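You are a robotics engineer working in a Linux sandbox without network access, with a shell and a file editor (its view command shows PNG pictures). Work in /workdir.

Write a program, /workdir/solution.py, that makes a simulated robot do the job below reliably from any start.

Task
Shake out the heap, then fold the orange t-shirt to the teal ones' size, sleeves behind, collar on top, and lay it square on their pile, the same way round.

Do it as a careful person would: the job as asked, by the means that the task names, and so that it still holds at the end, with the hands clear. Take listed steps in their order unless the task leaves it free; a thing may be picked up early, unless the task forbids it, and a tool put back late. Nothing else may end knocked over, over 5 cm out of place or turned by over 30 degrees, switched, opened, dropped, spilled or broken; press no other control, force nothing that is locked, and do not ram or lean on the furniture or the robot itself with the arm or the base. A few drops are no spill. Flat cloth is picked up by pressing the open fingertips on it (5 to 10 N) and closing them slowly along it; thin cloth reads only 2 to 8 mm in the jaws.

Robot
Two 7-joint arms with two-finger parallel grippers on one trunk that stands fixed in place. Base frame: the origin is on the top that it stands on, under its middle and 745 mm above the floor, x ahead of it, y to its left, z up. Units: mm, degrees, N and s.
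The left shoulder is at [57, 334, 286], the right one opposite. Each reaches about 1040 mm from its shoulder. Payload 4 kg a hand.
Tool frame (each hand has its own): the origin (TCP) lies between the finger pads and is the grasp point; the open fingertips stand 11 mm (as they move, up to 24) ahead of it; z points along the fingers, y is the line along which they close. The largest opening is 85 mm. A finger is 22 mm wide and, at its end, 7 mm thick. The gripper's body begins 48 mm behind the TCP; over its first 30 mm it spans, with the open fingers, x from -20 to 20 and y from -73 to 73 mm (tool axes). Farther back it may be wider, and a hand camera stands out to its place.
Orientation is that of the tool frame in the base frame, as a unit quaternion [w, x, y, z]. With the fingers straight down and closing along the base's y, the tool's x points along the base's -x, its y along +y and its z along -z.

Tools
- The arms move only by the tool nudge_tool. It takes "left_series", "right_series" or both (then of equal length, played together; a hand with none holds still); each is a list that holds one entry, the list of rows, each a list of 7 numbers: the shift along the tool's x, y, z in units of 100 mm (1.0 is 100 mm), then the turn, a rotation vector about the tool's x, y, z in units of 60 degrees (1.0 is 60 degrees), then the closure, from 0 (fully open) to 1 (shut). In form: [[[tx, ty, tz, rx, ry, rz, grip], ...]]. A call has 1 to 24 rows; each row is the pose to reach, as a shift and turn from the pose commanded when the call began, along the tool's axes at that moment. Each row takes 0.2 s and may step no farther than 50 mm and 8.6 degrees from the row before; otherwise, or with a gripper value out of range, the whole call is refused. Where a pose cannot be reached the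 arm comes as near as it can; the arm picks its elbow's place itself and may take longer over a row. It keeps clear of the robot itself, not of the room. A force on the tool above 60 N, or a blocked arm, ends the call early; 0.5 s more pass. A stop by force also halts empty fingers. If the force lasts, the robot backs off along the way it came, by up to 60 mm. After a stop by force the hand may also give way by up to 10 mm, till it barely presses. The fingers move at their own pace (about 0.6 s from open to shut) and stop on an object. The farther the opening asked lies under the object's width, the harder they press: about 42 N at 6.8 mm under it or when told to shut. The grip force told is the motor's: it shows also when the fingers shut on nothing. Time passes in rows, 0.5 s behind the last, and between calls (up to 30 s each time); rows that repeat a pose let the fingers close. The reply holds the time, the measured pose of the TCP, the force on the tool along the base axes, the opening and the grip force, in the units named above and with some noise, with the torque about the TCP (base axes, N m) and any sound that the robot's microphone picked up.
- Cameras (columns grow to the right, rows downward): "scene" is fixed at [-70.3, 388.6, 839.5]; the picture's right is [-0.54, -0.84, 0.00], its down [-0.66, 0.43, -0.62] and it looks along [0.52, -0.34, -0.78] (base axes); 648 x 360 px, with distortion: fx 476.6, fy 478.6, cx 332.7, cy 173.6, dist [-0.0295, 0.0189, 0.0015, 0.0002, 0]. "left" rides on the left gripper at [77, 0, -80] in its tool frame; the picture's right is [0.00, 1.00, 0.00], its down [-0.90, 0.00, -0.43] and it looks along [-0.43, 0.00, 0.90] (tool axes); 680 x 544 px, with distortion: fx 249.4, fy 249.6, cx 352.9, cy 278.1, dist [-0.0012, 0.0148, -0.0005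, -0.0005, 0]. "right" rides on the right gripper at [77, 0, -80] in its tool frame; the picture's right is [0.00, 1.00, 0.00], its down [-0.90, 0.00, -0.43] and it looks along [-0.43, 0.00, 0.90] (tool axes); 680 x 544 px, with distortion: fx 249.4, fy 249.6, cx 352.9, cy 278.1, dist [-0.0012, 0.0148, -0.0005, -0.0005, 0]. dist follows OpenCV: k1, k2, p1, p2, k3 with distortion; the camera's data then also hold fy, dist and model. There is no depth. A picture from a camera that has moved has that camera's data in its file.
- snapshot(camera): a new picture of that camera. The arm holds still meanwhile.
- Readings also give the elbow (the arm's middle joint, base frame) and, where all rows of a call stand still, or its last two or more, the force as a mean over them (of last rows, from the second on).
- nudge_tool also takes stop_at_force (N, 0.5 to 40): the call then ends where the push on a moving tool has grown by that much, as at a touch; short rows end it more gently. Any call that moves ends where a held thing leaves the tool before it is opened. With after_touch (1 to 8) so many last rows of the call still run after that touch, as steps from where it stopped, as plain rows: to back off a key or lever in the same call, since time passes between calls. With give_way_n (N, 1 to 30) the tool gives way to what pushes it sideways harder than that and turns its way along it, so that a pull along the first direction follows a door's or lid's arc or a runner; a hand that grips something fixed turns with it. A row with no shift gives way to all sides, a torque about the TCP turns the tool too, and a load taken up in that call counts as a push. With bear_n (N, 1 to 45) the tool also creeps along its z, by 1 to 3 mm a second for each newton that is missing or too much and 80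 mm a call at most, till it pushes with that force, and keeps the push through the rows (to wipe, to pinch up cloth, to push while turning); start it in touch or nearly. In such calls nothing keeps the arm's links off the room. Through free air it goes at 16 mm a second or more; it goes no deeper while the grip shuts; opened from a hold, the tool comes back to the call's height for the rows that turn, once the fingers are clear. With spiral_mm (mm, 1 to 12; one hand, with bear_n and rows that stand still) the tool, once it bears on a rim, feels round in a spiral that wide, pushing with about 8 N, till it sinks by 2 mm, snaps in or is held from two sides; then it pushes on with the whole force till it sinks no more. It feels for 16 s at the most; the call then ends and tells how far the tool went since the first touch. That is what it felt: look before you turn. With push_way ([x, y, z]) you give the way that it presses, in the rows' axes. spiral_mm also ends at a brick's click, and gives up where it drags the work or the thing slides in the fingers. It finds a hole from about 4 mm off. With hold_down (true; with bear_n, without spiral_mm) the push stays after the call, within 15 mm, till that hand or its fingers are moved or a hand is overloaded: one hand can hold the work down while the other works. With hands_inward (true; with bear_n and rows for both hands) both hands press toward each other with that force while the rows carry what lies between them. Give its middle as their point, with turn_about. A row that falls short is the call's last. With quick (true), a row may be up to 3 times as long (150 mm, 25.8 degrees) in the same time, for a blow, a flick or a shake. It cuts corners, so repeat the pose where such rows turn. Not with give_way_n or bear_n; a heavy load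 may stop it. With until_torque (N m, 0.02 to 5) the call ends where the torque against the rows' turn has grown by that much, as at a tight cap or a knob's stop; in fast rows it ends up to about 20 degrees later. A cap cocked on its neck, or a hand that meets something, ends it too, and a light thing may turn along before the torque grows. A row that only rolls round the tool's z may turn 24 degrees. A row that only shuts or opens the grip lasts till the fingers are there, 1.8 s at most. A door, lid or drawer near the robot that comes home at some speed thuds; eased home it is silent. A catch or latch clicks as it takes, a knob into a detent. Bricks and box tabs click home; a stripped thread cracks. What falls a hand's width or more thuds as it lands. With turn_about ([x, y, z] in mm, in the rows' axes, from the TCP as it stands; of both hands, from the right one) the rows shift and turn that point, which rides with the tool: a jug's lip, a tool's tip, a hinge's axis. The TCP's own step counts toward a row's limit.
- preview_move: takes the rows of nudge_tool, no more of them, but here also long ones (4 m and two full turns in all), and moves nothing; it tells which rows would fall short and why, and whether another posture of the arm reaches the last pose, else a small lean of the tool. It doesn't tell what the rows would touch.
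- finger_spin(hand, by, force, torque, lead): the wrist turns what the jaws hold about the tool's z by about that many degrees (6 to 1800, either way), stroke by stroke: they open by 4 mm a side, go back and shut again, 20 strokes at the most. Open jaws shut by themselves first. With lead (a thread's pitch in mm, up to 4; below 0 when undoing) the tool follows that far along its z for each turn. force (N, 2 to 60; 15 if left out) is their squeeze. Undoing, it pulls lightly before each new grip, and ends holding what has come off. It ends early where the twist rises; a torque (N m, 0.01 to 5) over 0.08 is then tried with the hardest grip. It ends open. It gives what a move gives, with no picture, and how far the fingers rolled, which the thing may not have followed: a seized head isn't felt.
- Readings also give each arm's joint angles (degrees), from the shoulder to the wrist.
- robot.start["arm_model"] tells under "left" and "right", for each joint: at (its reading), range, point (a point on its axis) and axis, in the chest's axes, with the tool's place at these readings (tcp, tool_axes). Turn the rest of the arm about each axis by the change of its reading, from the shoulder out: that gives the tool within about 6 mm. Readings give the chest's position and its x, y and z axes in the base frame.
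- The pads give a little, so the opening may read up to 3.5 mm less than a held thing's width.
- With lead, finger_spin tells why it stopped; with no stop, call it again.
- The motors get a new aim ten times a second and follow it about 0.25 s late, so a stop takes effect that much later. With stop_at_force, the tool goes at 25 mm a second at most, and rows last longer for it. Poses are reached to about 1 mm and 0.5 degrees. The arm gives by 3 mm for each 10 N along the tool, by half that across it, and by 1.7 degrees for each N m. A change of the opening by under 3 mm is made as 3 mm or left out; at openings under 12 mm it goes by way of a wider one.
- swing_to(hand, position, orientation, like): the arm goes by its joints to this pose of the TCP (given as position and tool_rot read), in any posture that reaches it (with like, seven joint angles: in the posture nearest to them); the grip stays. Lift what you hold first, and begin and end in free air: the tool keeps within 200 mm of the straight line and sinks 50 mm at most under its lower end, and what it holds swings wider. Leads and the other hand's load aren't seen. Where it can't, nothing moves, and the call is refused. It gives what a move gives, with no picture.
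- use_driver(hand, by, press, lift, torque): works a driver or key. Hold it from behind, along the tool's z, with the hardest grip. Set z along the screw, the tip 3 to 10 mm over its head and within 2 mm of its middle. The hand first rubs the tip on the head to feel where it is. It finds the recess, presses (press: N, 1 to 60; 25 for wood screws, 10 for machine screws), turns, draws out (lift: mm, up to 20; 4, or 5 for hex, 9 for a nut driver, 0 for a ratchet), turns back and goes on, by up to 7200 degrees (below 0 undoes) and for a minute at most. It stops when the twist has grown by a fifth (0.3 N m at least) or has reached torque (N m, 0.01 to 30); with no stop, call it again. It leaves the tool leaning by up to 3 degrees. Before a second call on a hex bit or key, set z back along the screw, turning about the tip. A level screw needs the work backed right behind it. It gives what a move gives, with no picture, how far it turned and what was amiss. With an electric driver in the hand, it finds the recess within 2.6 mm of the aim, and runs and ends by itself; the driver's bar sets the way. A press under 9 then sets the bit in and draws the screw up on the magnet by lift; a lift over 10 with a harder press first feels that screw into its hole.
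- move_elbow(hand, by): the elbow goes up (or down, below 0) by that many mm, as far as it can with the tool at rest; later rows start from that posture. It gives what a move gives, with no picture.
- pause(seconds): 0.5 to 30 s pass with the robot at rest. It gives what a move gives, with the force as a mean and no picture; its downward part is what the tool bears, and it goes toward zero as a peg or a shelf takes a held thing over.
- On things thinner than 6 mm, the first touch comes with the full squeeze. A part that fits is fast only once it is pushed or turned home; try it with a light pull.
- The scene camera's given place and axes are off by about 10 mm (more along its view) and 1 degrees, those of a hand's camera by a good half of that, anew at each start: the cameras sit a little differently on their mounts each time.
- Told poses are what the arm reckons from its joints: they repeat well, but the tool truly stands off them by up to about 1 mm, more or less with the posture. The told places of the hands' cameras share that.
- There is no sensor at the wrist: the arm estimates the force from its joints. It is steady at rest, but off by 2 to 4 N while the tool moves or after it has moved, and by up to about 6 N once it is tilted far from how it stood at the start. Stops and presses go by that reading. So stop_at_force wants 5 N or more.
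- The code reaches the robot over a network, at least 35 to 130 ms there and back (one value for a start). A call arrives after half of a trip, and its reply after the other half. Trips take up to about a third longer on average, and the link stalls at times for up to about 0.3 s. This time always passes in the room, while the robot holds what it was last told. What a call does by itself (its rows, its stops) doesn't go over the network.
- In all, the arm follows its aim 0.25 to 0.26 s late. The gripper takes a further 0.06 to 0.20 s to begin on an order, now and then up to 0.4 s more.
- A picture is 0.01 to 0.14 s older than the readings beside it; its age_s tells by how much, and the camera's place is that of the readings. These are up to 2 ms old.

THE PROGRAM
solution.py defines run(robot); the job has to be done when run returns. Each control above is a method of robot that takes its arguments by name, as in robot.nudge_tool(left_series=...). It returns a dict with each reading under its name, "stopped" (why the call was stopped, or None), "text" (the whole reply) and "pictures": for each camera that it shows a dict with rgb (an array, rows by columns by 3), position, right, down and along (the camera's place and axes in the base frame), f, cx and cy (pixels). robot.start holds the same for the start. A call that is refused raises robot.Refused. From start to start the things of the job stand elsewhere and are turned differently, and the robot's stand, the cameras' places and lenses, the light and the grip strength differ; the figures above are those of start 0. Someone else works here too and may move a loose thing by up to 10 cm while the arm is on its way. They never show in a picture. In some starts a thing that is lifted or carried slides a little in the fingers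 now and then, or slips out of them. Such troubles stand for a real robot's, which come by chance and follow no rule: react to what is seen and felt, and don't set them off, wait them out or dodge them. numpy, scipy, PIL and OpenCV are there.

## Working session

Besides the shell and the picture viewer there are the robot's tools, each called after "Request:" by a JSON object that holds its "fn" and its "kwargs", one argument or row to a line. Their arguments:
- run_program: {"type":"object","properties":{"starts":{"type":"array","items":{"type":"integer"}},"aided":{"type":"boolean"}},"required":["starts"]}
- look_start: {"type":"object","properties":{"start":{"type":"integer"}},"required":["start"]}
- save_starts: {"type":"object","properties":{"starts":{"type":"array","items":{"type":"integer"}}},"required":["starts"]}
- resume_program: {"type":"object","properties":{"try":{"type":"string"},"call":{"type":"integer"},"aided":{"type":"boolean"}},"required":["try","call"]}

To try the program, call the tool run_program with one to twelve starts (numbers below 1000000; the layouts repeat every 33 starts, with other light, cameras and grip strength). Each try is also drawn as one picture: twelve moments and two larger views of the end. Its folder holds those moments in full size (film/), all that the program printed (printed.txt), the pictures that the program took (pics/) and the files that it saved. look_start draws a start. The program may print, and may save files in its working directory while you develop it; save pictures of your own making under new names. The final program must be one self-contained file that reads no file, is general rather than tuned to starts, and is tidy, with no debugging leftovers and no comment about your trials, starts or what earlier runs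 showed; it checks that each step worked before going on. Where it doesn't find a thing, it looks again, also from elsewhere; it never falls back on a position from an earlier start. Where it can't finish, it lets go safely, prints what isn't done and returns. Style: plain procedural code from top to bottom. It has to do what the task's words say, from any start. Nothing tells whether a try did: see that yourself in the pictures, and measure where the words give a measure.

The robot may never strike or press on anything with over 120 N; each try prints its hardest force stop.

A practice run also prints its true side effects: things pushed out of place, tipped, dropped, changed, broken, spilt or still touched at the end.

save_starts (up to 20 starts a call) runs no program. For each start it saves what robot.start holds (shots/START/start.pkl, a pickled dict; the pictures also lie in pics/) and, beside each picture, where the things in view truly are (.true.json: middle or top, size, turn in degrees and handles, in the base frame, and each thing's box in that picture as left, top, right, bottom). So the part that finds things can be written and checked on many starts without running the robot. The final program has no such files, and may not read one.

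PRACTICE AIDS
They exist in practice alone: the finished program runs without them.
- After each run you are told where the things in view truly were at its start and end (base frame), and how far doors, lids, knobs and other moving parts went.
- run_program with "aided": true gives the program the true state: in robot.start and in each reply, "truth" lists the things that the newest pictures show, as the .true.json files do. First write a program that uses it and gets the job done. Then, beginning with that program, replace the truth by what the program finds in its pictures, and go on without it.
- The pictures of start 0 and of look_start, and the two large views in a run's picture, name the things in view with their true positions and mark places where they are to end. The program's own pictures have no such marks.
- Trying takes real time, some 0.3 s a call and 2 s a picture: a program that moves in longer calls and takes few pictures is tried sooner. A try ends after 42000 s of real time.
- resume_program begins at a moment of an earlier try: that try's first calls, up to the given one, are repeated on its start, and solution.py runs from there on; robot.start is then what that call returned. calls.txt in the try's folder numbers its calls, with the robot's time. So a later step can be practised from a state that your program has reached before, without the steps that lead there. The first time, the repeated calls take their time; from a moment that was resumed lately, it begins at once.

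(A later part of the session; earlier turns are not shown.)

```bash
cd /workdir && cat src/a*.py src/b*.py
```

```text
"""Shake out a heaped t-shirt, fold it and lay it on a pile of folded ones, with two arms.

A hand's pose is seven numbers: x, y, z of the shut fingertips, yaw, the wrist's lean toward x and toward y,
and the opening. At yaw 0 the fingers close along y. A "way" is a heading in the table's plane; "along" and
"across" (to the left) are measured from it. Units are mm and degrees.
"""
import cv2
import numpy as np
from scipy import ndimage
from scipy.optimize import least_squares
from scipy.spatial.transform import Rotation as Rot

HANDS = ("left", "right")
SIDES = (1, -1)
SHOULDERS = np.array([[60.0, 330.0, 286.0], [60.0, -330.0, 286.0]])
UPPER_ARM, FOREARM, HAND, TIP = 421.0, 314.0, 309.5, 24.4
ROUNDING = 5.5  # by so much a folded shirt's shaded edge reaches beyond its outline in a picture
PATIENCE = 480  # s after which the job is not begun anew

# The robot, its last readings, the hands' aims, and what has been found of the room.
S = {}


class Setback(Exception):
    """A step did not go as it should."""


def require(condition, trouble):
    if not condition:
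        raise Setback(trouble)


# ---------------------------------------------------------------- geometry

def unit(way):
    return np.array([np.cos(np.radians(way)), np.sin(np.radians(way))])


def axes(way):
    return np.array([unit(way), unit(way + 90)])


def heading(v):
    return np.degrees(np.arctan2(v[..., 1], v[..., 0]))


def wrap(angle):
    return (angle + 180) % 360 - 180


def length(v):
    return np.linalg.norm(v, axis=-1)


def box_distance(points, centre, way, half):
    """Signed distance in the plane from points to a rectangle."""
    beyond = np.abs(local(points[..., :2], centre, way)) - half
    return length(np.maximum(beyond, 0)) + np.minimum(beyond.max(-1), 0)


def box_corners(half):
    return half * np.array([(1, 1), (1, -1), (-1, -1), (-1, 1)])


def distance_to(thing, points):
    return box_distance(points, *(S[thing][name] for name in ("centre", "way", "half")))


def past_edges(points):
    """How far points lie beyond each of the table's edges."""
    return points[..., :2] @ unit(S["table"][0]) - S["table"][1]


def out_of_bounds(points):
    """The room is not surveyed, so the arms reach out past the table only toward the front and the left."""
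    return (past_edges(points) - np.where(np.abs(wrap(S["table"][0] - 25)) < 85, 220, 15)).max(-1)


def local(points, origin, way):
    return (points - origin) @ axes(way).T


def frame(origin, way):
    """A function that makes poses from measures along and across a way."""
    def pose(along, across, z, yaw=0, opening=0, lean=(0, 0)):
        return np.array([*(origin + (along, across) @ axes(way)), z, way + yaw, *(lean @ axes(way)), opening], float)
    return pose


def orient(q):
    lean = Rot.from_rotvec([-q[5], q[4], 0], degrees=True)
    return lean * Rot.from_euler("z", q[3], degrees=True) * Rot.from_quat([0, 1, 0, 0])


def behind(q, by):
    """The point so far behind the fingertips."""
    return q[:3] - orient(q).apply([0, 0, by])


def alter(q, by=(0, 0, 0), back=0.0, opening=None):
    return np.array([*(behind(q, back) + by), *q[3:6], q[6] if opening is None else opening])


# ---------------------------------------------------------------- moving

def call(name, **arguments):
    try:
        reply = getattr(S["robot"], name)(**arguments)
    except S["robot"].Refused as refusal:
        raise Setback(str(refusal)) from refusal
    if "left_position" in reply:
        S["now"] = reply
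    return reply


def reading(k, name):
    return np.array(S["now"][f"{HANDS[k]}_{name}"], float)


def measured(k):
    """The pose of hand k, with the yaw counted on as the last joint has turned."""
    turn = Rot.from_quat(np.roll(reading(k, "tool_rot"), -1))
    up = -turn.apply([0, 0, 1])
    lean = unit(heading(up)) * np.degrees(np.arccos(np.clip(up[2], -1, 1)))
    yaw = heading((Rot.from_rotvec([lean[1], -lean[0], 0], degrees=True) * turn).apply([-1, 0, 0]))
    tcp = reading(k, "position")
    rough = heading(tcp + up * HAND - SHOULDERS[k]) + 180 - SIDES[k] * reading(k, "joint angles")[6]
    return np.array([*(tcp - up * TIP), rough + wrap(yaw - rough), *lean, reading(k, "finger_gap")])


def series(path):
    """The rows that lead both hands through a list of pairs of poses."""
    rows = {}
    for k, hand in enumerate(HANDS):
        start, into = behind(S["aim"][k], TIP), orient(S["aim"][k]).inv()
        rows[hand + "_series"] = [[
            np.r_[into.apply(behind(q, TIP) - start) / 100, (into * orient(q)).as_rotvec(degrees=True) / 60,
                  np.clip(1 - q[6] / 85, 0, 1)].tolist() for q in np.array(path)[:, k]]]
    return rows


def subdivide(keys, step):
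    """Pairs of poses that lead from the hands' aims through some keys, at most step mm apart."""
    path = [S["aim"]]
    for pair in np.array(keys):
        shift = max(length(behind(a, TIP) - behind(b, TIP)) for a, b in zip(pair, path[-1]))
        change = pair - path[-1]
        turn = (np.abs(change[:, 3]) + length(change[:, 4:6])).max()
        rows = int(np.ceil(max(1, shift / step, turn / (20 if step > 49 else 8.3))))
        path += list(np.linspace(path[-1], pair, rows + 1)[1:])
    return np.array(path[1:])


def links(k, joints):
    """The places of an arm's joints and of its TCP, the joints' axes, and the tool's turn."""
    model = S["model"][HANDS[k]]
    points, shafts = np.array([*model["point"], model["tcp"]]) + S["now"]["chest position"], np.array(model["axis"], float)
    turn = Rot.from_matrix(np.transpose(model["tool_axes"]))
    for i, angle in enumerate(joints - model["at"]):
        bend = Rot.from_rotvec(shafts[i] * angle, degrees=True)
        points[i:], shafts[i:], turn = bend.apply(points[i:] - points[i]) + points[i], bend.apply(shafts[i:]), bend * turn
    return points, shafts, turn


def elbows_clear(keys):
    """Whether the elbows keep within bounds on the way, given that the joints always move as little as they can."""
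    for k in (0, 1):
        joints, out = reading(k, "joint angles"), []
        for q in np.repeat(subdivide(keys, 48)[:, k], 2, axis=0):
            points, shafts, turn = links(k, joints)
            miss = np.r_[(behind(q, TIP) - points[7]) / 1000, (orient(q) * turn.inv()).as_rotvec()]
            rates = np.vstack([np.cross(shafts, points[7] - points[:7]).T / 1000, shafts.T])
            change = np.degrees(np.linalg.lstsq(rates, miss, rcond=0.003)[0])
            joints = joints + change / max(1, np.abs(change).max() / 15)
            out.append(out_of_bounds(points[3]))
        if max(out) > max(-52, out[0] + 5):
            return False
    return True


def track(keys, step=48.0, **options):
    """Move both hands through pairs of poses, by at most step mm a row."""
    if not elbows_clear(keys):
        raise Setback("an elbow would swing out too far")
    path = subdivide(keys, step)
    for first in range(0, len(path), 24):
        part = path[first:first + 24]
        reply = call("nudge_tool", **series(part), quick=step > 49, **options)
        S["aim"] = part[-1]
        if reply["stopped"] or "out of reach" in reply["text"]:
            S["aim"] = np.array([measured(k) for k in (0, 1)])
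            S["aim"][:, 6] *= S["aim"][:, 6] > 18
            raise Setback(reply["stopped"] or "an arm fell short")

# ---------------------------------------------------------------- planning

# Balls that cover a hand: place in the tool frame, share of the opening added to y, radius.
HAND_BALLS = np.array([
    [0, 4, 8, 0.5, 13], [0, -4, 8, -0.5, 13], [0, 12, -25, 0.5, 18], [0, -12, -25, -0.5, 18],
    [0, 38, -58, 0.21, 19], [0, -38, -58, -0.21, 19], [0, 0, -95, 0, 43], [-38, 0, -95, 0, 26],
    [85, 0, -92, 0, 20], [55, 28, -150, 0, 22], [55, -28, -150, 0, 22], [0, 0, -145, 0, 43],
    [0, 0, -200, 0, 43], [0, 0, -255, 0, 48], [0, 0, -HAND, 0, 60]])
RADII = np.r_[HAND_BALLS[:, 4], 46, 46, 48, 66, 52, 52, 52, 52].astype(np.float32)
# Balls that cover the arms' feet and the mast between them.
POSTS = np.array(
    [[60, s * 330, z, r] for s in SIDES for z, r in ((15, 50), (60, 50), (105, 50), (150, 52), (205, 58), (286, 68))]
    + [[0, 0, 30, 52], [45, 0, 115, 32], [0, 0, 110, 36]]
    + [[35 - 0.21 * z, 0, z, 26] for z in range(160, 800, 55)], np.float32)
EFFORT = 1200  # the cost of sliding the tray aside, against that of working in cramped room


def over(x):
    return np.maximum(x, 0) ** 2


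def dot(a, b):
    return (a * b).sum(-1)


def distances(a, b):
    return np.sqrt(np.abs(dot(a, a)[..., None] + dot(b, b)[..., None, :] - 2 * a @ np.swapaxes(b, -1, -2)))


def arm(k, q):
    """For poses of hand k with the elbow up: the balls that cover the arm, its joint angles, and the tool's y."""
    lean = Rot.from_rotvec((q[..., [5, 4, 4]] * [-1, 1, 0]).reshape(-1, 3), degrees=True).as_matrix()
    lean = lean.reshape(*q.shape[:-1], 3, 3)
    c, s = unit(q[..., 3:4])
    x, y, z = -c * lean[..., 0] - s * lean[..., 1], c * lean[..., 1] - s * lean[..., 0], -lean[..., 2]
    hand = (q[..., :3] - TIP * z)[..., None, :] + HAND_BALLS[:, :4] @ np.stack([x, y, z, y * q[..., 6:]], -2)
    reach = hand[..., -1, :] - SHOULDERS[k]
    far, way = length(reach), heading(reach)
    spread = np.arccos(np.clip((UPPER_ARM ** 2 + far ** 2 - FOREARM ** 2) / (2 * UPPER_ARM * far), -1, 1))
    tilt = np.arctan2(length(reach[..., :2]), reach[..., 2]) - spread
    upper = UPPER_ARM * np.stack([*(np.sin(tilt) * unit(way)), np.cos(tilt)], -1)
    fore, left = (reach - upper) / FOREARM, np.stack([*unit(way + 90), 0 * way], -1)
    links = [upper + fore * t for t in (235, 160, 85)] + [upper * t for t in (1, 0.8, 0.6, 0.4, 0.2)]
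    roll = q[..., 3] - way
    roll = roll + wrap(np.degrees(np.arctan2(-dot(fore, y), -dot(fore, x))) - roll)
    bend = [np.degrees(np.arccos(np.clip(dot(fore, v), -1, 1))) for v in (upper / UPPER_ARM, z)]
    twist = np.degrees(np.arctan2(dot(z, left), dot(z, np.cross(left, fore))))
    joints = [-SIDES[k] * way, np.degrees(tilt), 0 * way, bend[0], SIDES[k] * twist, bend[1], SIDES[k] * (180 - roll)]
    return np.concatenate([hand, SHOULDERS[k] + np.stack(links, -2)], -2).astype(np.float32), joints, y


def arm_strain(k, q, margin):
    """An arm's balls, how badly it nears its limits and the things around, and how uneasy the posture is."""
    balls, joints, closing = arm(k, q)
    n = len(HAND_BALLS)
    far = length(balls[..., n - 1, :] - SHOULDERS[k])
    strain = over(255 + margin - far) + over(far - 712 + margin / 2)
    strain += 16 * over(joints[5] - 110 + margin / 3) + 4 * over(np.abs(joints[6]) - 155 + margin / 2)
    strain += over(RADII[:-4, None] + POSTS[:, 3] + margin - distances(balls[..., :-4, :], POSTS[:, :3])).max(-1).sum(-1)
    strain += over(out_of_bounds(balls[..., :-3, :]) + RADII[:-3] + margin - 12).sum(-1)
    body = balls[..., 2:9, :]
    strain += over(RADII[2:9] + 5 - body[..., 2]).sum(-1)
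    if "pile" in S:
        strain += over(RADII[2:9] - np.maximum(distance_to("pile", body) - 4, body[..., 2] - S["pile"]["top"] - 8)).sum(-1)
    # An upright upper arm or a hand that leans out of the arm's plane swivels the elbow; pinching fingers need to be level.
    unease = 0.15 * over(16 - joints[1]) + 6 * margin * np.sin(np.radians(joints[4:6])).prod(0) ** 2
    unease += 6 * (closing[..., 2] * q[..., 6]) ** 2 * ((q[..., 2] < 70) & (q[..., 6] > 38))
    return balls, strain, unease


def crowding(a, b, margin):
    return over(RADII[:, None] + RADII + margin - distances(a, b)).max(-1).sum(-1)


def departure(q, wish, grip):
    """How far paths lie from their wish; after the frame in which the hands grip, their yaw counts from that one's."""
    off = q - wish
    off[:, grip + 1:, :, 3] -= off[:, grip:grip + 1, :, 3]
    return off


def relax(q, wish, weight, margin, lead, steps):
    """Bend paths (choice, frame, hand, pose) clear of trouble, near their wish; an endless weight pins a value."""
    free = np.isfinite(weight)
    weight = np.where(free, weight, 0)
    probes = np.vstack([np.zeros(7), np.eye(7)[:6] * 0.5])[:, None, None, :]
    smooth = np.array([0.002, 0.002, 0.002, 0.02, 0.03, 0.03, 0])
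    apart = np.full((len(weight), 1, 1), margin, np.float32)
    apart[:lead + 1] += 30
    grip = lead + 2 if lead else 0
    size, last = free * np.array([8, 8, 8, 4, 3, 3, 0.0]), 0
    for _ in range(steps):
        (a, strain_a, unease_a), (b, strain_b, unease_b) = (arm_strain(k, q[:, :, k] + probes, margin) for k in (0, 1))
        cost = np.stack([strain_a + unease_a + crowding(a, b[0], apart), strain_b + unease_b + crowding(a[0], b, apart)], -1)
        off = departure(q, wish, grip)
        slope = 2 * weight * off
        slope[..., :6] += np.moveaxis(cost[1:] - cost[0], 0, -1) * 2
        kink = 2 * smooth * np.diff(off, axis=1)
        slope[:, 1:] += kink
        slope[:, :-1] -= kink
        sign = np.sign(slope) * (np.abs(slope) > 0.02)
        size = size * np.where(sign * last < 0, 0.5, np.where(sign * last > 0, 1.15, 1))
        q, last = q - sign * size, sign * (sign * last >= 0)
    between = np.concatenate(np.linspace(q[:, :-1], q[:, 1:], 4)[1:], 1)
    (a, strain_a, unease_a), (b, strain_b, unease_b) = (arm_strain(k, between[:, :, k], margin - 6) for k in (0, 1))
    strain = (strain_a + strain_b + crowding(a, b, margin - 6)).max(1)
    return q, 5 * strain + (weight * departure(q, wish, grip) ** 2).sum((1, 2, 3)) + (unease_a + unease_b).sum(1) / 3


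def wound(k, poses):
    """Poses with their yaw counted as the last joint allows."""
    middle = heading(poses[:, :3] - SHOULDERS[k]).mean() + 180
    return poses + np.eye(7)[3] * 360 * np.round((middle - poses[:, 3].mean()) / 360)


def plan(path, margin, lead=0, turns=(0,)):
    """Ways to follow a wished path of pairs of poses, best first.

    The hands may lean and yaw. With lead, so many free frames lead to the path; without, the hands go on as
    they stand. With several turns, each hand adds one of them to its yaw, and either may take either part.
    """
    wishes, dislike = [], []
    for order in ([0, 1], [1, 0])[:len(turns)]:
        for turn in [(a, b) for a in turns for b in turns]:
            wish = np.array(path)[:, order]
            wish[..., 3] += turn
            for k in (0, 1):
                if lead:
                    wish[:, k] = wound(k, wish[:, k])
                else:
                    wish[:, k, 3] += 180 * np.round((S["aim"][k, 3] - wish[0, k, 3]) / 180)
            before = np.linspace(S["aim"], wish[0], lead + 2)[:-1]
            for pair in before[1:]:
                gap = pair[0, :2] - pair[1, :2]
                pair[:, :2] += np.outer(SIDES, unit(heading(gap + (0, 30))) * max(0, 290 - length(gap)) / 2)
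            wishes.append(np.concatenate([before, wish]))
            dislike.append(0.1 * np.abs(wish[0, :, 3] - S["aim"][:, 3]).max() + 0.05 * over(wish[0, 1, 1] - wish[0, 0, 1]))
    wish, dislike = np.array(wishes), np.array(dislike)
    weight = np.full(wish.shape[1:], np.inf)
    weight[1:, :, 3:6] = 0.05, 0.02, 0.02
    weight[1:][(wish[:, 1:, :, [2, 6]] > (90, 18)).all((0, -1)), :2] = 0.03
    weight[1:lead + 1, :, :4] = 0.002, 0.002, np.inf, 0.005
    upright = wish.copy()
    upright[:, lead + 1:, :, 4:6] = 0
    q, cost = relax(upright, wish, weight, margin, lead, 12)
    best = np.argsort(cost + dislike)[:6]
    q, cost = relax(q[best], wish[best], weight, margin, lead, 26)
    return q[np.argsort(cost + dislike[best]), 1:]


def aside(k, busy):
    """A pose in which hand k waits, clear of the other hand's poses."""
    ways, now = SIDES[k] * np.arange(-20, 101, 10.0), S["aim"][k]
    roll = np.clip(now[3] - heading(now[:3] - SHOULDERS[k]), 60, 300)
    q = np.array([frame(SHOULDERS[k, :2], way)(430, 0, 380, roll, 85) for way in ways])
    balls, strain, _ = arm_strain(k, q, 40)
    strain += crowding(balls[:, None], arm(1 - k, np.array(busy))[0], 70).max(1)
    return q[np.argmin(strain + 0.1 * length(q[:, :2] - now[:2]))]


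def find_room(body, sleeves, pinches, passes, trays):
    """Where a shirt, the places to pinch it and the places that the hands pass fit best on the table.

    Gives a cost, an origin and a way for each of some places of the tray.
    """
    weights, half = np.r_[np.ones(len(body)), [0.4] * len(sleeves)], S["tray"]["half"]
    cloth, pinches, passes = np.array(body + sleeves), np.array(pinches), np.array(pinches + passes)
    middle = (np.max(body, 0) + np.min(body, 0)) / 2
    spots = grid(np.array([390, -100]), 0, 190, 220, 10).reshape(-1, 1, 2)
    ways, costs = 0.6 * S["table"][0][0] + np.arange(-35, 36, 5), []
    for way in ways:
        c, p, h = (spots + (points - middle) @ axes(way) for points in (cloth, pinches, passes))
        brink = past_edges(p).max(-1)
        cost = 0.5 * over(past_edges(c).max(-1) + 15) @ weights + (2 * over(brink + 35) + 0.02 * over(brink + 110)).sum(1)
        cost += 0.0004 * over(length(h[..., None, :] - SHOULDERS[:, :2]).max(-1) - 690).sum(1)
        for post, closest, easy in (((20, 0), 90, 150), (SHOULDERS[0, :2], 115, 220), (SHOULDERS[1, :2], 115, 220)):
            cost += 10 * over(62 - box_distance(spots[:, 0], post, way, np.ptp(body, axis=0) / 2))
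            cost += (4 * over(closest - length(h - post)) + 0.008 * over(easy - length(h - post))).sum(1)
        costs.append(cost + 0.1 * (way - ways.mean()) ** 2)
    costs, rooms = np.array(costs), []
    i, j = np.nonzero(costs < costs.min() + 8000)
    c, p = (np.float32(spots[j] + (points - middle) @ np.moveaxis(axes(ways[i]), 2, 0)) for points in (cloth, pinches))
    for centre, way in trays:
        near, pinch = (box_distance(points, centre, way, half) for points in (c, p))
        cost = costs[i, j] + (0.05 * over(60 - near) + 0.7 * over(-near)) @ weights
        cost += (0.1 * over(70 - pinch) + 2 * over(40 - pinch)).sum(1)
        best = cost.argmin()
        rooms.append((cost[best], spots[j[best], 0] - middle @ axes(ways[i[best]]), ways[i[best]]))
    return rooms


def mirrored(points):
    return [(along, s * across) for along, across in points for s in SIDES]


def flat_room(trays):
    """Room for the flat shirt, from the middle of its hem toward its collar."""
    body = [(a, b) for a in np.linspace(0, 370, 8) for b in (-158, 0, 158)] + mirrored([(0, 70), (405, 70)])
    passes = mirrored([(a, 145) for a in range(60, 480, 45)] + [(10, 25), (10, 75)])
    return find_room(body, mirrored([(240, 195), (330, 195)]), mirrored([(15, 148), (300, 190), (15, 75)]), passes, trays)


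def spread_path(half):
    """Along, across and z of the hands as they lay down, from its far edge on, a shirt that hangs by its sleeves."""
    return np.linspace((75, half, 285), (-275, min(half, 185), 62), 4)


def spread_room(trays, half=217):
    """Room to lay out a hanging shirt, from the middle of its far edge."""
    path = spread_path(half)[:, :2]
    body = [(a, b) for a in np.linspace(0, -305, 5) for b in (-165, 0, 165)]
    passes = mirrored(np.vstack(np.linspace(path[:-1], path[1:], 3)))
    return find_room(body, mirrored([path[-1] + (-35, 35)]), mirrored([(15, 110), (-25, 190)]), passes, trays)


def tray_place():
    return S["tray"]["centre"], S["tray"]["way"]


def better_tray_place(heap):
    """A place away from the heap to slide the tray to, where that is worth the room it makes; else None."""
    home, turned = tray_place()
    places, efforts = [(home, turned)], [0]
    if flat_room(places)[0][0] + spread_room(places)[0][0] < EFFORT:
        return None
    for way in turned, turned + np.clip((S["table"][0][0] - turned + 45) % 90 - 45, -22, 22):
        for centre in grid(home, S["table"][0][0], 240, 240, 20)[::2].reshape(-1, 2):
            shift, half = length(centre - home), S["tray"]["half"]
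            clear = past_edges(centre + box_corners(half) @ axes(way)).max() < 30
            clear = clear and box_distance(POSTS[:13], centre, way, half).min() > 100
            if clear and 30 < shift < 250 and (centre - home) @ (home - heap) > 0:
                places.append((centre, way))
                efforts.append(EFFORT + shift + 2 * abs(way - turned))
    costs = [flat[0] + spread[0] for flat, spread in zip(flat_room(places), spread_room(places))]
    best = np.argmin(np.add(costs, efforts))
    return places[best] if best else None
```

```bash
cd /workdir && cat src/c*.py
```

```text
# ---------------------------------------------------------------- pictures

CELL = 2.0


def largest(mask):
    mask = ndimage.binary_opening(mask, iterations=2).astype(np.uint8)
    labels, count = ndimage.label(cv2.morphologyEx(mask, cv2.MORPH_CLOSE, cv2.getStructuringElement(cv2.MORPH_ELLIPSE, (7, 7))))
    return ndimage.binary_fill_holes(labels == 1 + np.bincount(labels.ravel())[1:].argmax()) if count else labels > 0


def picture(k, shot):
    """A shot of hand k's camera without its distortion, cut off above the fingers, with its colours told apart."""
    lens = np.array([[shot["f"], 0, shot["cx"]], [0, shot.get("fy", shot["f"]), shot["cy"]], [0, 0, 1]], float)
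    rgb = cv2.undistort(np.maximum(shot["rgb"], 1), lens, np.array(shot.get("dist", [0] * 5), float))
    rgb = rgb[:int(shot["cy"] + 0.1 * shot["f"])]
    return {"hand": k, "rgb": rgb, "shown": ndimage.binary_erosion(rgb.any(-1), iterations=3), **colours(rgb), "lens": lens,
            "place": np.array(shot["position"], float), "axes": np.array([shot[a] for a in ("right", "down", "along")], float)}


def colours(rgb):
    """How orange, how green and how warm each pixel is, and a mask of all that is as warm as wood."""
    red, green, blue = np.moveaxis(np.log(cv2.GaussianBlur(rgb.astype(np.float32), (0, 0), 1) + 4), -1, 0)
    warm = (red - blue > 0.15) & (red - green > 0.07) & (red > 4)
    return {"tint": np.stack([1.3 * red - blue, green - (red + blue) / 2, red - blue], -1), "warm": warm}


def wood_tint(pics):
    """The table's tint in the pictures of one camera, taken just in front of the robot."""
    plan = grid(np.array([220, 0]), 0, 160, 300, 5)
    return np.median(np.vstack([seen_at(p, p["tint"], plan, 0)[seen_at(p, np.uint8(p["warm"]), plan, 0) > 0] for p in pics]), 0)


def remounted(pic, mount):
    """The picture with its camera shifted and turned a little."""
    return dict(pic, place=pic["place"] + mount[:3] @ pic["axes"],
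                axes=Rot.from_rotvec(mount[3:], degrees=True).as_matrix() @ pic["axes"])


def calibrated(pic):
    """The picture with its camera set right, masks of the shirts and of wood, and how like the tray it looks."""
    wood = S["wood"][pic["hand"]]
    glow, green, warmth = np.moveaxis(pic["tint"] - wood, -1, 0)
    wooden = pic["warm"] & (warmth > -0.45 * wood[2])
    teal = (green - warmth / 2 > 0.48) & (green > 0.07) & (pic["rgb"][..., 1] > 36)
    return dict(remounted(pic, S["mounts"][pic["hand"]]), orange=largest(wooden & (glow > 0.26)), teal=largest(teal),
                wood=wooden, tray=np.where(wooden, np.clip(green / 0.03 - 1, -1, 1), -1))


def snapshot(k):
    return calibrated(picture(k, call("snapshot", camera=HANDS[k])["pictures"][HANDS[k]]))


def rays(pic, pixels):
    ray = np.c_[pixels, np.ones(len(pixels))] @ np.linalg.inv(pic["lens"]).T @ pic["axes"]
    return ray / length(ray)[:, None]


def pixels_of(pic, points, z):
    seen = (np.insert(points, 2, z, axis=-1) - pic["place"]) @ (pic["lens"] @ pic["axes"]).T
    return np.where(seen[..., 2:] > 1, seen[..., :2] / np.maximum(seen[..., 2:], 1), -9).astype(np.float32)


def grid(centre, way, along, across, cell=CELL):
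    """Points round a centre, in rows along a way and columns across it."""
    steps = [np.arange(-half, half + cell / 2, cell) for half in (along, across)]
    return centre + np.stack(np.meshgrid(*steps, indexing="ij"), -1) @ axes(way)


def seen_at(pic, image, points, z):
    """What an image of the picture's size holds at a grid of points; 0 where they are out of view."""
    return cv2.remap(image, pixels_of(pic, points, z), None, cv2.INTER_LINEAR)


def match_features(views):
    """For pairs of views: their indices, and the pixels at which both show the same features."""
    plan, finder, found = grid(np.array([400, 50]), 0, 450, 600, 1.5), cv2.SIFT_create(900, contrastThreshold=0.008), []
    for pic in views:
        grey = cv2.cvtColor(pic["rgb"], cv2.COLOR_RGB2GRAY)
        inside = cv2.erode(seen_at(pic, pic["shown"].astype(np.uint8), plan, 0), np.ones((15, 15)))
        points, looks = finder.detectAndCompute(seen_at(pic, grey, plan, 0), inside)
        spots = plan[0, 0] + np.array([p.pt[::-1] for p in points]).reshape(-1, 2) * 1.5
        found.append((pixels_of(pic, spots, 0), looks))
    pairs = []
    for a in range(len(views)):
        for b in range(a):
            if min(len(found[a][0]), len(found[b][0])) > 5:
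                near = cv2.BFMatcher().knnMatch(found[a][1], found[b][1], k=2)
                sure = [m for m, rival in near if m.distance < 0.75 * rival.distance]
                pairs.append((a, b, found[a][0][[m.queryIdx for m in sure]], found[b][0][[m.trainIdx for m in sure]]))
    return pairs


def crossings(views, pairs):
    """For each pair of rays to one feature: the angle by which they miss each other, and the height at which they cross."""
    found = []
    for a, b, at_a, at_b in pairs:
        u, v, base = rays(views[a], at_a), rays(views[b], at_b), views[b]["place"] - views[a]["place"]
        normal, off_u, off_v = np.cross(u, v), np.cross(base, u), np.cross(base, v)
        found.append([normal @ base / np.hypot(length(off_u), length(off_v)),
                      views[a]["place"][2] + u[:, 2] * dot(off_v, normal) / dot(normal, normal)])
    return np.hstack(found)


def find_mounts(views):
    """How the hand cameras sit, so that rays to one feature meet, those to the table at height 0; and the pile's height."""
    pairs, usual = match_features(views), np.array([4, 4, 4, 0.35, 0.35, 0.35])
    kinds = [np.stack([p["wood"] & ~p["orange"] & (cv2.blur(p["tray"], (5, 5)) < 0), p["teal"]]) for p in views]
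    kinds = [ndimage.binary_erosion(masks, np.ones((1, 9, 9))) for masks in kinds]
    on_table, on_pile = np.hstack([kinds[a][:, at[:, 1].astype(int), at[:, 0].astype(int)] for a, _, at, _ in pairs])
    require(on_pile.any(), "the pile's height cannot be made out")

    def crossed(x):
        return crossings([remounted(pic, x.reshape(2, 6)[pic["hand"]] * usual) for pic in views], pairs)

    def misfit(x, scale):
        miss, z = crossed(x)
        return np.r_[x, np.tanh(np.r_[miss, z[on_table] / 1500] / scale) * scale / 0.002]

    x = np.zeros(12)
    for scale in (0.02, 0.007, 0.003):
        x = least_squares(misfit, x, args=(scale,), max_nfev=8).x
    return x.reshape(2, 6) * usual, np.median(crossed(x)[1, on_pile])


def best_fit(pic, score, corners, z, centre, ways, reach):
    """The place and way at which a polygon covers the highest score, and the mean score under it."""
    half = np.ceil(np.abs(corners).max(0) / CELL) * CELL
    shape = np.zeros((2 * half / CELL + 1).astype(int), np.float32)
    cv2.fillPoly(shape, [np.round((corners + half)[:, ::-1] / CELL).astype(np.int32)], 1)
    fits = []
    for way in ways:
        points = grid(centre, way, *(half + reach))
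        match = cv2.matchTemplate(cv2.GaussianBlur(seen_at(pic, score, points, z), (0, 0), 2), shape, cv2.TM_CCORR)
        at = np.array(np.unravel_index(match.argmax(), match.shape))
        fits.append((centre + (at * CELL - reach) @ axes(way), way, match.max() / shape.sum()))
    return max(fits, key=lambda fit: fit[2])


def outline(pic, mask, z):
    """The edge of a mask on the level z, as points 2 mm apart that run anticlockwise."""
    rims = cv2.findContours(cv2.resize(mask.astype(np.uint8), None, fx=3, fy=3), cv2.RETR_EXTERNAL, cv2.CHAIN_APPROX_NONE)[0]
    require(rims, "a shirt is not in view")
    ray = rays(pic, (max(rims, key=len)[:, 0] - 1) / 3)
    edge = pic["place"][:2] + ray[:, :2] * (z - pic["place"][2]) / np.minimum(ray[:, 2:], -0.05)
    edge = ndimage.gaussian_filter1d(edge, 3, axis=0, mode="wrap")
    run = np.r_[0, length(np.diff(edge, axis=0)).cumsum()]
    return np.stack([np.interp(np.arange(0, run[-1], CELL), run, c) for c in edge.T], -1)


def find_table(pics):
    """The outward ways of the table's four edges and their distances, as far as the pictures show its top."""
    plan = grid(np.zeros(2), 0, 1100, 1100, 5)
    votes = sum(seen_at(p, np.float32(np.where(p["teal"] | p["wood"], 1.5, -1) * p["shown"]), plan, 0) for p in pics)
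    votes, fits = np.sign(votes) - np.float32(0.03), []
    for way in range(-60, 30):
        at = ((grid(np.zeros(2), way, 1000, 1000, 5) + 1100) / 5).astype(np.float32)
        score = cv2.remap(votes, at[..., 1], at[..., 0], cv2.INTER_LINEAR)
        spans = [(170, 260), (170, 260)]
        for axis in (0, 1, 0, 1):
            sums = np.moveaxis(score, axis, 0)[:, slice(*spans[1 - axis])].sum(1).cumsum()
            spans[axis] = sums[:200].argmin(), 200 + sums[200:].argmax()
        (back, front), (right, left) = (np.array(spans) - 200) * 5.0
        fits.append((np.diff(sums[list(spans[1])])[0], way + 90.0 * np.arange(4), np.array([front, left, -back, -right])))
    return max(fits, key=lambda fit: fit[0])[1:]


def rectangle(edge):
    """The centre, way and half sizes of the smallest rectangle round some points, with its way along its length."""
    centre, size, way = cv2.minAreaRect(edge.astype(np.float32))
    return np.array(centre), way + 90 * (size[0] < size[1]), np.sort(size)[::-1] / 2


def find_pile(pic, top):
    """The pile, from a picture taken above it; its way runs from the collar to the fold."""
    rims, ways = [outline(pic, pic["teal"], z) for z in (top - 6, 12)], np.arange(360.0)
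    middle = rims[0].mean(0)
    reach = np.min([np.interp(ways, heading(rim - middle), length(rim - middle), period=360) for rim in rims], 0)
    edge = middle + (reach * unit(ways)).T
    centre, way, half = rectangle(edge)
    require(half[1] > half[0] / 2, "what looks teal is no pile of shirts")
    ends = (edge - centre) @ unit(way)
    hollow = -box_distance(edge, centre, way, half)
    if hollow[ends > 0.6 * half[0]].mean() > hollow[ends < -0.6 * half[0]].mean():
        way += 180
    half[1] = find_band(edge, way)[3].mean()
    return {"centre": centre, "way": wrap(way), "half": half, "top": top, "edge": local(edge, centre, way), "pic": pic}


def find_tray(pic, sizes):
    """The tray under the pile, with the one of some half sizes that fits it best."""
    pile, score = S["pile"], np.float32(np.where(pic["orange"] | pic["teal"] | ~pic["shown"], 0, pic["tray"] + 0.2))
    fits = [(*best_fit(pic, score, box_corners(half), 10, pile["centre"], pile["way"] + np.arange(-10, 11), 70), half)
            for half in sizes]
    centre, way, _, half = max(fits, key=lambda fit: fit[2] * fit[3].prod())
    return {"centre": centre, "way": way, "half": half}


# ---------------------------------------------------------------- the shirt's outline

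def area(edge):
    return cv2.contourArea(edge.astype(np.float32))


def extreme(edge, way, slack=1.5):
    """The middle of the part of an outline that reaches farthest in a way."""
    reach = edge @ unit(way)
    return edge[reach > reach.max() - slack].mean(0)


def end_at(points, across, end=1):
    """How far an outline, given along and across, reaches toward its far (1) or near (-1) end at some places across."""
    off = np.abs(points[:, 1] - np.array(across)[..., None])
    return np.where(off < off.min(-1, keepdims=True) + 2, end * points[:, 0], -np.inf).max(-1)


def side_at(points, along, side):
    """How far an outline reaches to its left (1) or right (-1) at some places along."""
    return end_at(points[:, ::-1], along, side)


def find_collar(points):
    """The middle between the two peaks that a collar makes in the far end of an outline, and how marked they are."""
    across = np.arange(-50, 51, 2.0)
    ends = np.maximum(end_at(points, across[:, None] + [-72, -52, 0, 52, 72]), points[:, 0].max() - 45)
    score = ndimage.gaussian_filter1d(ends @ [-0.35, 0.85, -1, 0.85, -0.35], 2)
    return np.array([ends[score.argmax(), [1, 3]].mean(), across[score.argmax()]]), score.max()


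def neckline(pic, collar, way, z):
    """How dark a seam crosses the way from a collar's tips at the depth of a front neckline."""
    points = grid(collar + 60 * unit(way), way, 30, 14, 1)
    shade = np.log(seen_at(pic, np.float32(pic["rgb"][..., 1]), points, z).mean(1) + 1)
    return (ndimage.grey_closing(shade, 13) - shade)[10:-12].max()


def find_axis(edge, way, sides=SIDES, half=0):
    """Of a shirt at full length: the hem's middle, the way and distance to the collar, and how clearly that shows.

    The middle is taken to lie half in from the given sides.
    """
    hem = edge.mean(0)
    for _ in range(3):
        points = local(edge, hem, way)
        waist = 80 - np.median(end_at(points, np.arange(-40, 41, 10), -1))
        across = np.mean([s * (np.median(side_at(points, waist + np.arange(-30, 31, 10), s)) - half) for s in sides])
        collar, clear = find_collar(points - (waist, across))
        hem, way = hem + (waist, across) @ axes(way) - 80 * unit(way + heading(collar)), way + heading(collar)
    return hem, way, length(collar) + 80, clear


def find_band(edge, way):
    """Of a shirt with its sides folded in: its middle, way and length, and its half widths from the near end on."""
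    centre = edge.mean(0)
    for _ in range(4):
        points = local(edge, centre, way)
        near, far = points[:, 0].min(), points[:, 0].max()
        along = np.linspace(near + 38, far - 38, 9)
        halves = np.array([side_at(points, along, s) for s in SIDES])
        slope, off = np.polyfit(along - along.mean(), (halves[0] - halves[1]) / 2, 1)
        centre, way = centre + (along.mean(), off) @ axes(way), way + np.degrees(np.arctan(slope))
    return centre, way, far - near, halves
```

```bash
cd /workdir && cat src/d*.py
```

```text
# ---------------------------------------------------------------- going, looking, pinching

LEAD = 5


def swing(k, q):
    """Take arm k to a pose by its joints, with the elbow up; tells whether it could."""
    try:
        call("swing_to", hand=HANDS[k], position=behind(q, TIP).tolist(),
             orientation=np.roll(orient(q).as_quat(), 1).tolist(), like=[float(j) for j in arm(k, q)[1]])
    except Setback:
        return False
    S["aim"][k, :6] = measured(k)[:6]
    require(not S["now"].get("stopped"), "an arm has met something on its way")
    return True


def travel(pairs):
    """Move the empty hands through free air, and put an arm's posture right where it drifts."""
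    for part in np.array_split(np.array(pairs), (len(pairs) + 1) // 2):
        try:
            track(part, 110)
        except Setback:
            if S["now"].get("stopped"):
                break
        for k, q in enumerate(part[-1]):
            if np.abs(wrap(reading(k, "joint angles") - arm(k, q)[1])).max() > 25:
                swing(k, q)
    for k in (0, 1, 0):
        if length(measured(k)[:6] - pairs[-1][k, :6]) > 6:
            swing(k, pairs[-1][k])
        S["aim"][k, :6] = measured(k)[:6]


def reachable(pairs):
    try:
        return elbows_clear(pairs) and "short" not in call("preview_move", **series(pairs[:24]))["text"]
    except Setback:
        return False


def approach(path, turns=(0, 180)):
    """Bring the hands over the start of a path; gives the path as they can follow it."""
    path = [[alter(q, (0, 0, 100)) for q in path[0]], *path]
    for margin, rank in ((12, 0), (28, 0), (20, 1), (20, 2)):
        pairs = plan(path, margin, LEAD, turns)[rank % len(turns) ** 2]
        travel(pairs[:LEAD + 1])
        if length(S["aim"] - pairs[LEAD]).max() < 30 and reachable(pairs[LEAD + 1:]):
            return pairs[LEAD + 1:]
    raise Setback("the arms cannot follow the path")


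def onward(path):
    """A path as the hands can follow it from where they stand."""
    for margin in (12, 28, 45):
        pairs = plan(path, margin)[0]
        if reachable(pairs):
            return pairs
    raise Setback("the arms cannot follow the path")


def alone(k, poses):
    """A path for hand k, with the other hand waiting aside."""
    waiting = aside(1 - k, poses)
    return [[q, waiting][::SIDES[k]] for q in poses]


def easiest(choices):
    """Of choices of a hand, its poses and a price, the index of the one that strains the arm least."""
    return np.argmin([price + sum(arm_strain(k, wound(k, np.array(poses)), 25)[1:]).max() for k, poses, price in choices])


def view(centre, way, height):
    """A picture from above a place, with its long side along a way."""
    choices = []
    for k in (0, 1):
        for turn in (90, 270):
            for lean in range(-20, 40, 4):
                q = frame(centre, way + turn)(70 - 0.12 * height, 0, 0, opening=85)
                q[4:6] = lean * unit(heading(SHOULDERS[k, :2] - centre))
                poses = wound(k, alter(q, back=height)[None])
                choices.append((k, poses, lean ** 2 + 0.2 * np.abs(poses[0] - S["aim"][k])[[0, 1, 3]].sum()))
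    k, poses, _ = choices[easiest(choices)]
    travel(plan(alone(k, poses), 15, LEAD)[0])
    return snapshot(k)


def survey(height):
    """Pictures all over the table from both hands."""
    views = []
    for x, ys, yaw in ((330, (170, -170), 90), (300, (200, -200), 0), (380, (300, -230), -90)):
        pair = np.array([[x, y, height, 180 + s * yaw, 0, 0, 85] for s, y in zip(SIDES, ys)], float)
        if not views:
            for k in [k for k in (0, 1) if not swing(k, pair[k])]:
                swing(k, pair[k])
        travel([pair])
        views += [snapshot(k) for k in (0, 1)]
    return views


def spot(colour, pics):
    """Roughly where a colour lies on the table, or None."""
    plan = grid(np.array([300, 0]), 0, 700, 800, 10)
    votes = sum(seen_at(p, np.float32(p[colour] - 0.4 * p["shown"]), plan, 20) for p in pics)
    found = largest((votes > 0.3) & (past_edges(plan).max(-1) < 0))
    return plan[found].mean(0) if found.any() else None


def look(colour, centre, way, height):
    """A picture from above that shows all of the shirts of one colour; searches where they are not as expected."""
    for attempt in range(6):
        if centre is None:
            centre = spot(colour, survey(400 - 25 * attempt))
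        if centre is not None:
            pic = view(centre, way, height)
            if pic[colour].sum() < 1500 or area(outline(pic, pic[colour], 10)) > 220000:
                centre = None
                continue
            edge = outline(pic, pic[colour], 10)
            cut = seen_at(pic, np.uint8(ndimage.binary_erosion(pic["shown"], iterations=2)), edge[None], 10)[0] == 0
            edge = local(edge, centre, way)
            off = (edge.max(0) + edge.min(0)) / 2
            if length(off) < 45 + 15 * attempt and cut.sum() < 12 + 8 * attempt ** 2:
                return pic
            if cut.any():
                off += 30 * unit(heading(edge[cut].mean(0) - off))
            centre = centre + off @ axes(way)
    raise Setback(f"no {colour} shirt is to be seen")


def follow_pile(pic):
    """Correct the pile's place from a picture in which the orange shirt covers some of it."""
    pile = S["pile"]
    score = np.float32(np.select([pic["orange"], pic["teal"], pic["shown"]], [0, 1, -1], -0.2))
    kept, best = (best_fit(pic, score, pile["edge"], pile["top"] - 6, pile["centre"], pile["way"] + turns, reach)
                  for turns, reach in ((np.zeros(1), 0), (np.arange(-24, 25, 2), 120)))
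    if best[2] > kept[2] + 0.08:
        pile.update(centre=best[0], way=best[1])
    pile["pic"] = pic


def see_pile():
    """Look where the pile and its tray stand."""
    pile, edge = S["pile"], S["shirt"]["edge"]
    if distance_to("pile", np.vstack([edge, edge.mean(0)])).min() < 0:
        follow_pile(view(pile["centre"], pile["way"], 330))
    else:
        found = find_pile(look("teal", pile["centre"], pile["way"], 330), pile["top"])
        pile.update(centre=found["centre"], way=pile["way"] + wrap(2 * (found["way"] - pile["way"])) / 2, pic=found["pic"])
    S["tray"] = find_tray(pile["pic"], [S["tray"]["half"]])


def expect(centre, way, height, thickness, end):
    """Note where the shirt is about to lie, from what height to look at it, and by which end to take it next."""
    S["shirt"].update(centre=centre, way=way, height=height, thickness=thickness, end=end)


def see_shirt():
    """Look at the orange shirt and note its outline."""
    shirt = S["shirt"]
    pic, z = look("orange", shirt["centre"], shirt["way"], shirt["height"]), shirt["thickness"]
    if distance_to("pile", outline(pic, pic["orange"], z).mean(0)) < 0:
        z += S["pile"]["top"]
        follow_pile(pic)
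    edge = outline(pic, pic["orange"], z)
    shirt.update(pic=pic, edge=edge, centre=edge.mean(0), z=z)


def check_unmoved(hands, pic, colour, z):
    """Check from close by that the cloth under some hands still lies as in an earlier picture.

    A second doubt straight after the fresh look that the first has led to is put down to the light.
    """
    changed = 0
    for k in hands:
        near, points = snapshot(k), grid(S["aim"][k, :2], 0, 70, 70)
        then, now, *shown = (seen_at(p, np.uint8(p[name]), points, z) > 0 for name in (colour, "shown") for p in (pic, near))
        changed = max(changed, ndimage.binary_erosion((then != now) & shown[0] & shown[1], iterations=3).sum())
    S["doubt"] = changed > 200 and not S["doubt"]
    require(not S["doubt"], f"the {colour} cloth seems to have moved")


def check_held():
    require(all(reading(k, "finger_gap") >= 1 for k in (0, 1)), "a hand holds nothing")


def touch(k, q):
    """The height at which hand k meets something as it comes down from a pose."""
    pair = S["aim"].copy()
    pair[k] = q
    track([pair])
    pair[k, 2] = 2
    try:
        track([pair], 5, stop_at_force=8)
    except Setback:
        pass
    return S["aim"][k, 2]


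def pinch(opened, shut):
    """Set the open fingertips down and close them slowly; rows that also stir the hand keep their pace."""
    corner = np.outer([8 * abs(orient(q).apply([1, 0, 0])[2]) for q in opened], np.eye(7)[2])
    opened, steps = opened + corner, int(np.ceil(opened[:, 6].min() / 14))
    keys = [[alter(q, back=by) for q in opened] for by in (14, 0, -0.3)]
    for i in range(1, steps + 2):
        pair = opened + min(1, i / steps) * (shut - opened) * [1, 1, 0, 0, 0, 0, 1]
        keys.append([alter(q, orient(q).apply([0.8 * (-1) ** i, 0, 0])) for q in pair])
    track(keys)
    check_held()


def let_go(pairs):
    """Open the fingers where they stand, then draw off through some pairs of poses."""
    track([[alter(q, (0, 0, up), opening=gone[6]) for q, gone in zip(S["aim"], pairs[0])] for up in (1.5, 3)])
    track(pairs)


def slide_tray(centre, way):
    """Take the pile's tray by its rim, where that is free, and slide it over the table to a place."""
    tray, pile, shirt, choices = S["tray"], S["pile"], S["shirt"], []
    by, turn = centre - tray["centre"], wrap(way - tray["way"])
    stations = (0, 0, 5.5, 22), (0, 0, 5.5, 0), (0.5, 0, 5.5, 0), (1, 0, 5.5, 0), (1, 6, 25, 20), (1, 30, 120, 20)
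    for side, rim in zip((0, 90, 180, 270), np.tile(tray["half"], 2) - 3):
        for k, yaw in ((0, 90), (0, 270), (1, 90), (1, 270)):
            poses = [frame(tray["centre"] + t * by, tray["way"] + side + t * turn)(rim + out, 0, z, yaw, opening, (18, 0))
                     for t, out, z, opening in stations]
            free = min(distance_to("pile", poses[0]), length(shirt["edge"] - poses[0][:2]).min() + 8)
            choices.append((k, poses, 20 * over(28 - free) - 0.3 * by @ unit(tray["way"] + side)))
    k, poses, _ = choices[easiest(choices)]
    pairs = approach(alone(k, poses), (0,))
    check_unmoved([k], pile["pic"], "teal", pile["top"])
    pinch(*pairs[:2])
    track(pairs[2:4], 20)

    def carried(points):
        return centre + local(points, tray["centre"], tray["way"]) @ axes(way)

    if distance_to("pile", shirt["edge"].mean(0)) < 0:
        shirt["edge"] = carried(shirt["edge"])
    pile.update(centre=carried(pile["centre"]), way=pile["way"] + turn)
    tray.update(centre=centre, way=way)
    let_go(pairs[4:])


def move_tray(centre, way):
    """Slide the tray until it is seen to stand at a place; tells whether it does."""
    for _ in range(4):
        try:
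            slide_tray(centre, way)
        except Setback as trouble:
            print(f"slide_tray: {trouble}.")
            set_down()
        see_pile()
        if length(centre - S["tray"]["centre"]) < 25 and abs(wrap(way - S["tray"]["way"])) < 15:
            return True
    return False


def put_tray_back(centre, way):
    """Slide the tray back to where it stood, unless the shirt is left in its way; tells whether it is there."""
    edge = S["shirt"]["edge"]
    if distance_to("pile", edge.mean(0)) > 0 and box_distance(edge, centre, way, S["tray"]["half"]).min() < 0:
        return False
    try:
        see_pile()
        return move_tray(centre, way)
    except Setback:
        return False


def get_bearings(robot):
    """Survey the table, set the cameras right, and find the pile, its tray and the heap."""
    S.clear()
    S.update(robot=robot, now=robot.start, start=robot.start["time"], model=robot.start["arm_model"], shirt={}, doubt=False,
             mounts=np.zeros((2, 6)), wood=np.zeros((2, 3)), table=(90.0 * np.arange(4), np.array([600, 450, 200, 450])))
    S["aim"] = np.array([measured(k) for k in (0, 1)])
    views = [picture(k, robot.start["pictures"][HANDS[k]]) for k in (0, 1)] + survey(380)
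    S["wood"] = [wood_tint(views[k::2]) for k in (0, 1)]
    views = [calibrated(pic) for pic in views]
    S["table"] = find_table(views)
    views.append(look("teal", spot("teal", views), S["table"][0][0], 330))
    S["mounts"], top = find_mounts(views)
    views = [calibrated(pic) for pic in views]
    S["table"] = find_table(views)
    S["pile"] = find_pile(views[-1], top)
    S["tray"] = find_tray(views[-1], [S["pile"]["half"] + margin for margin in range(24, 50, 4)])
    S["tray"] = find_tray(views[-1], grid(S["tray"]["half"], 0, 4, 4).reshape(-1, 2))
    expect(spot("orange", views), S["table"][0][0], 330, 10, 1)
    see_shirt()
```

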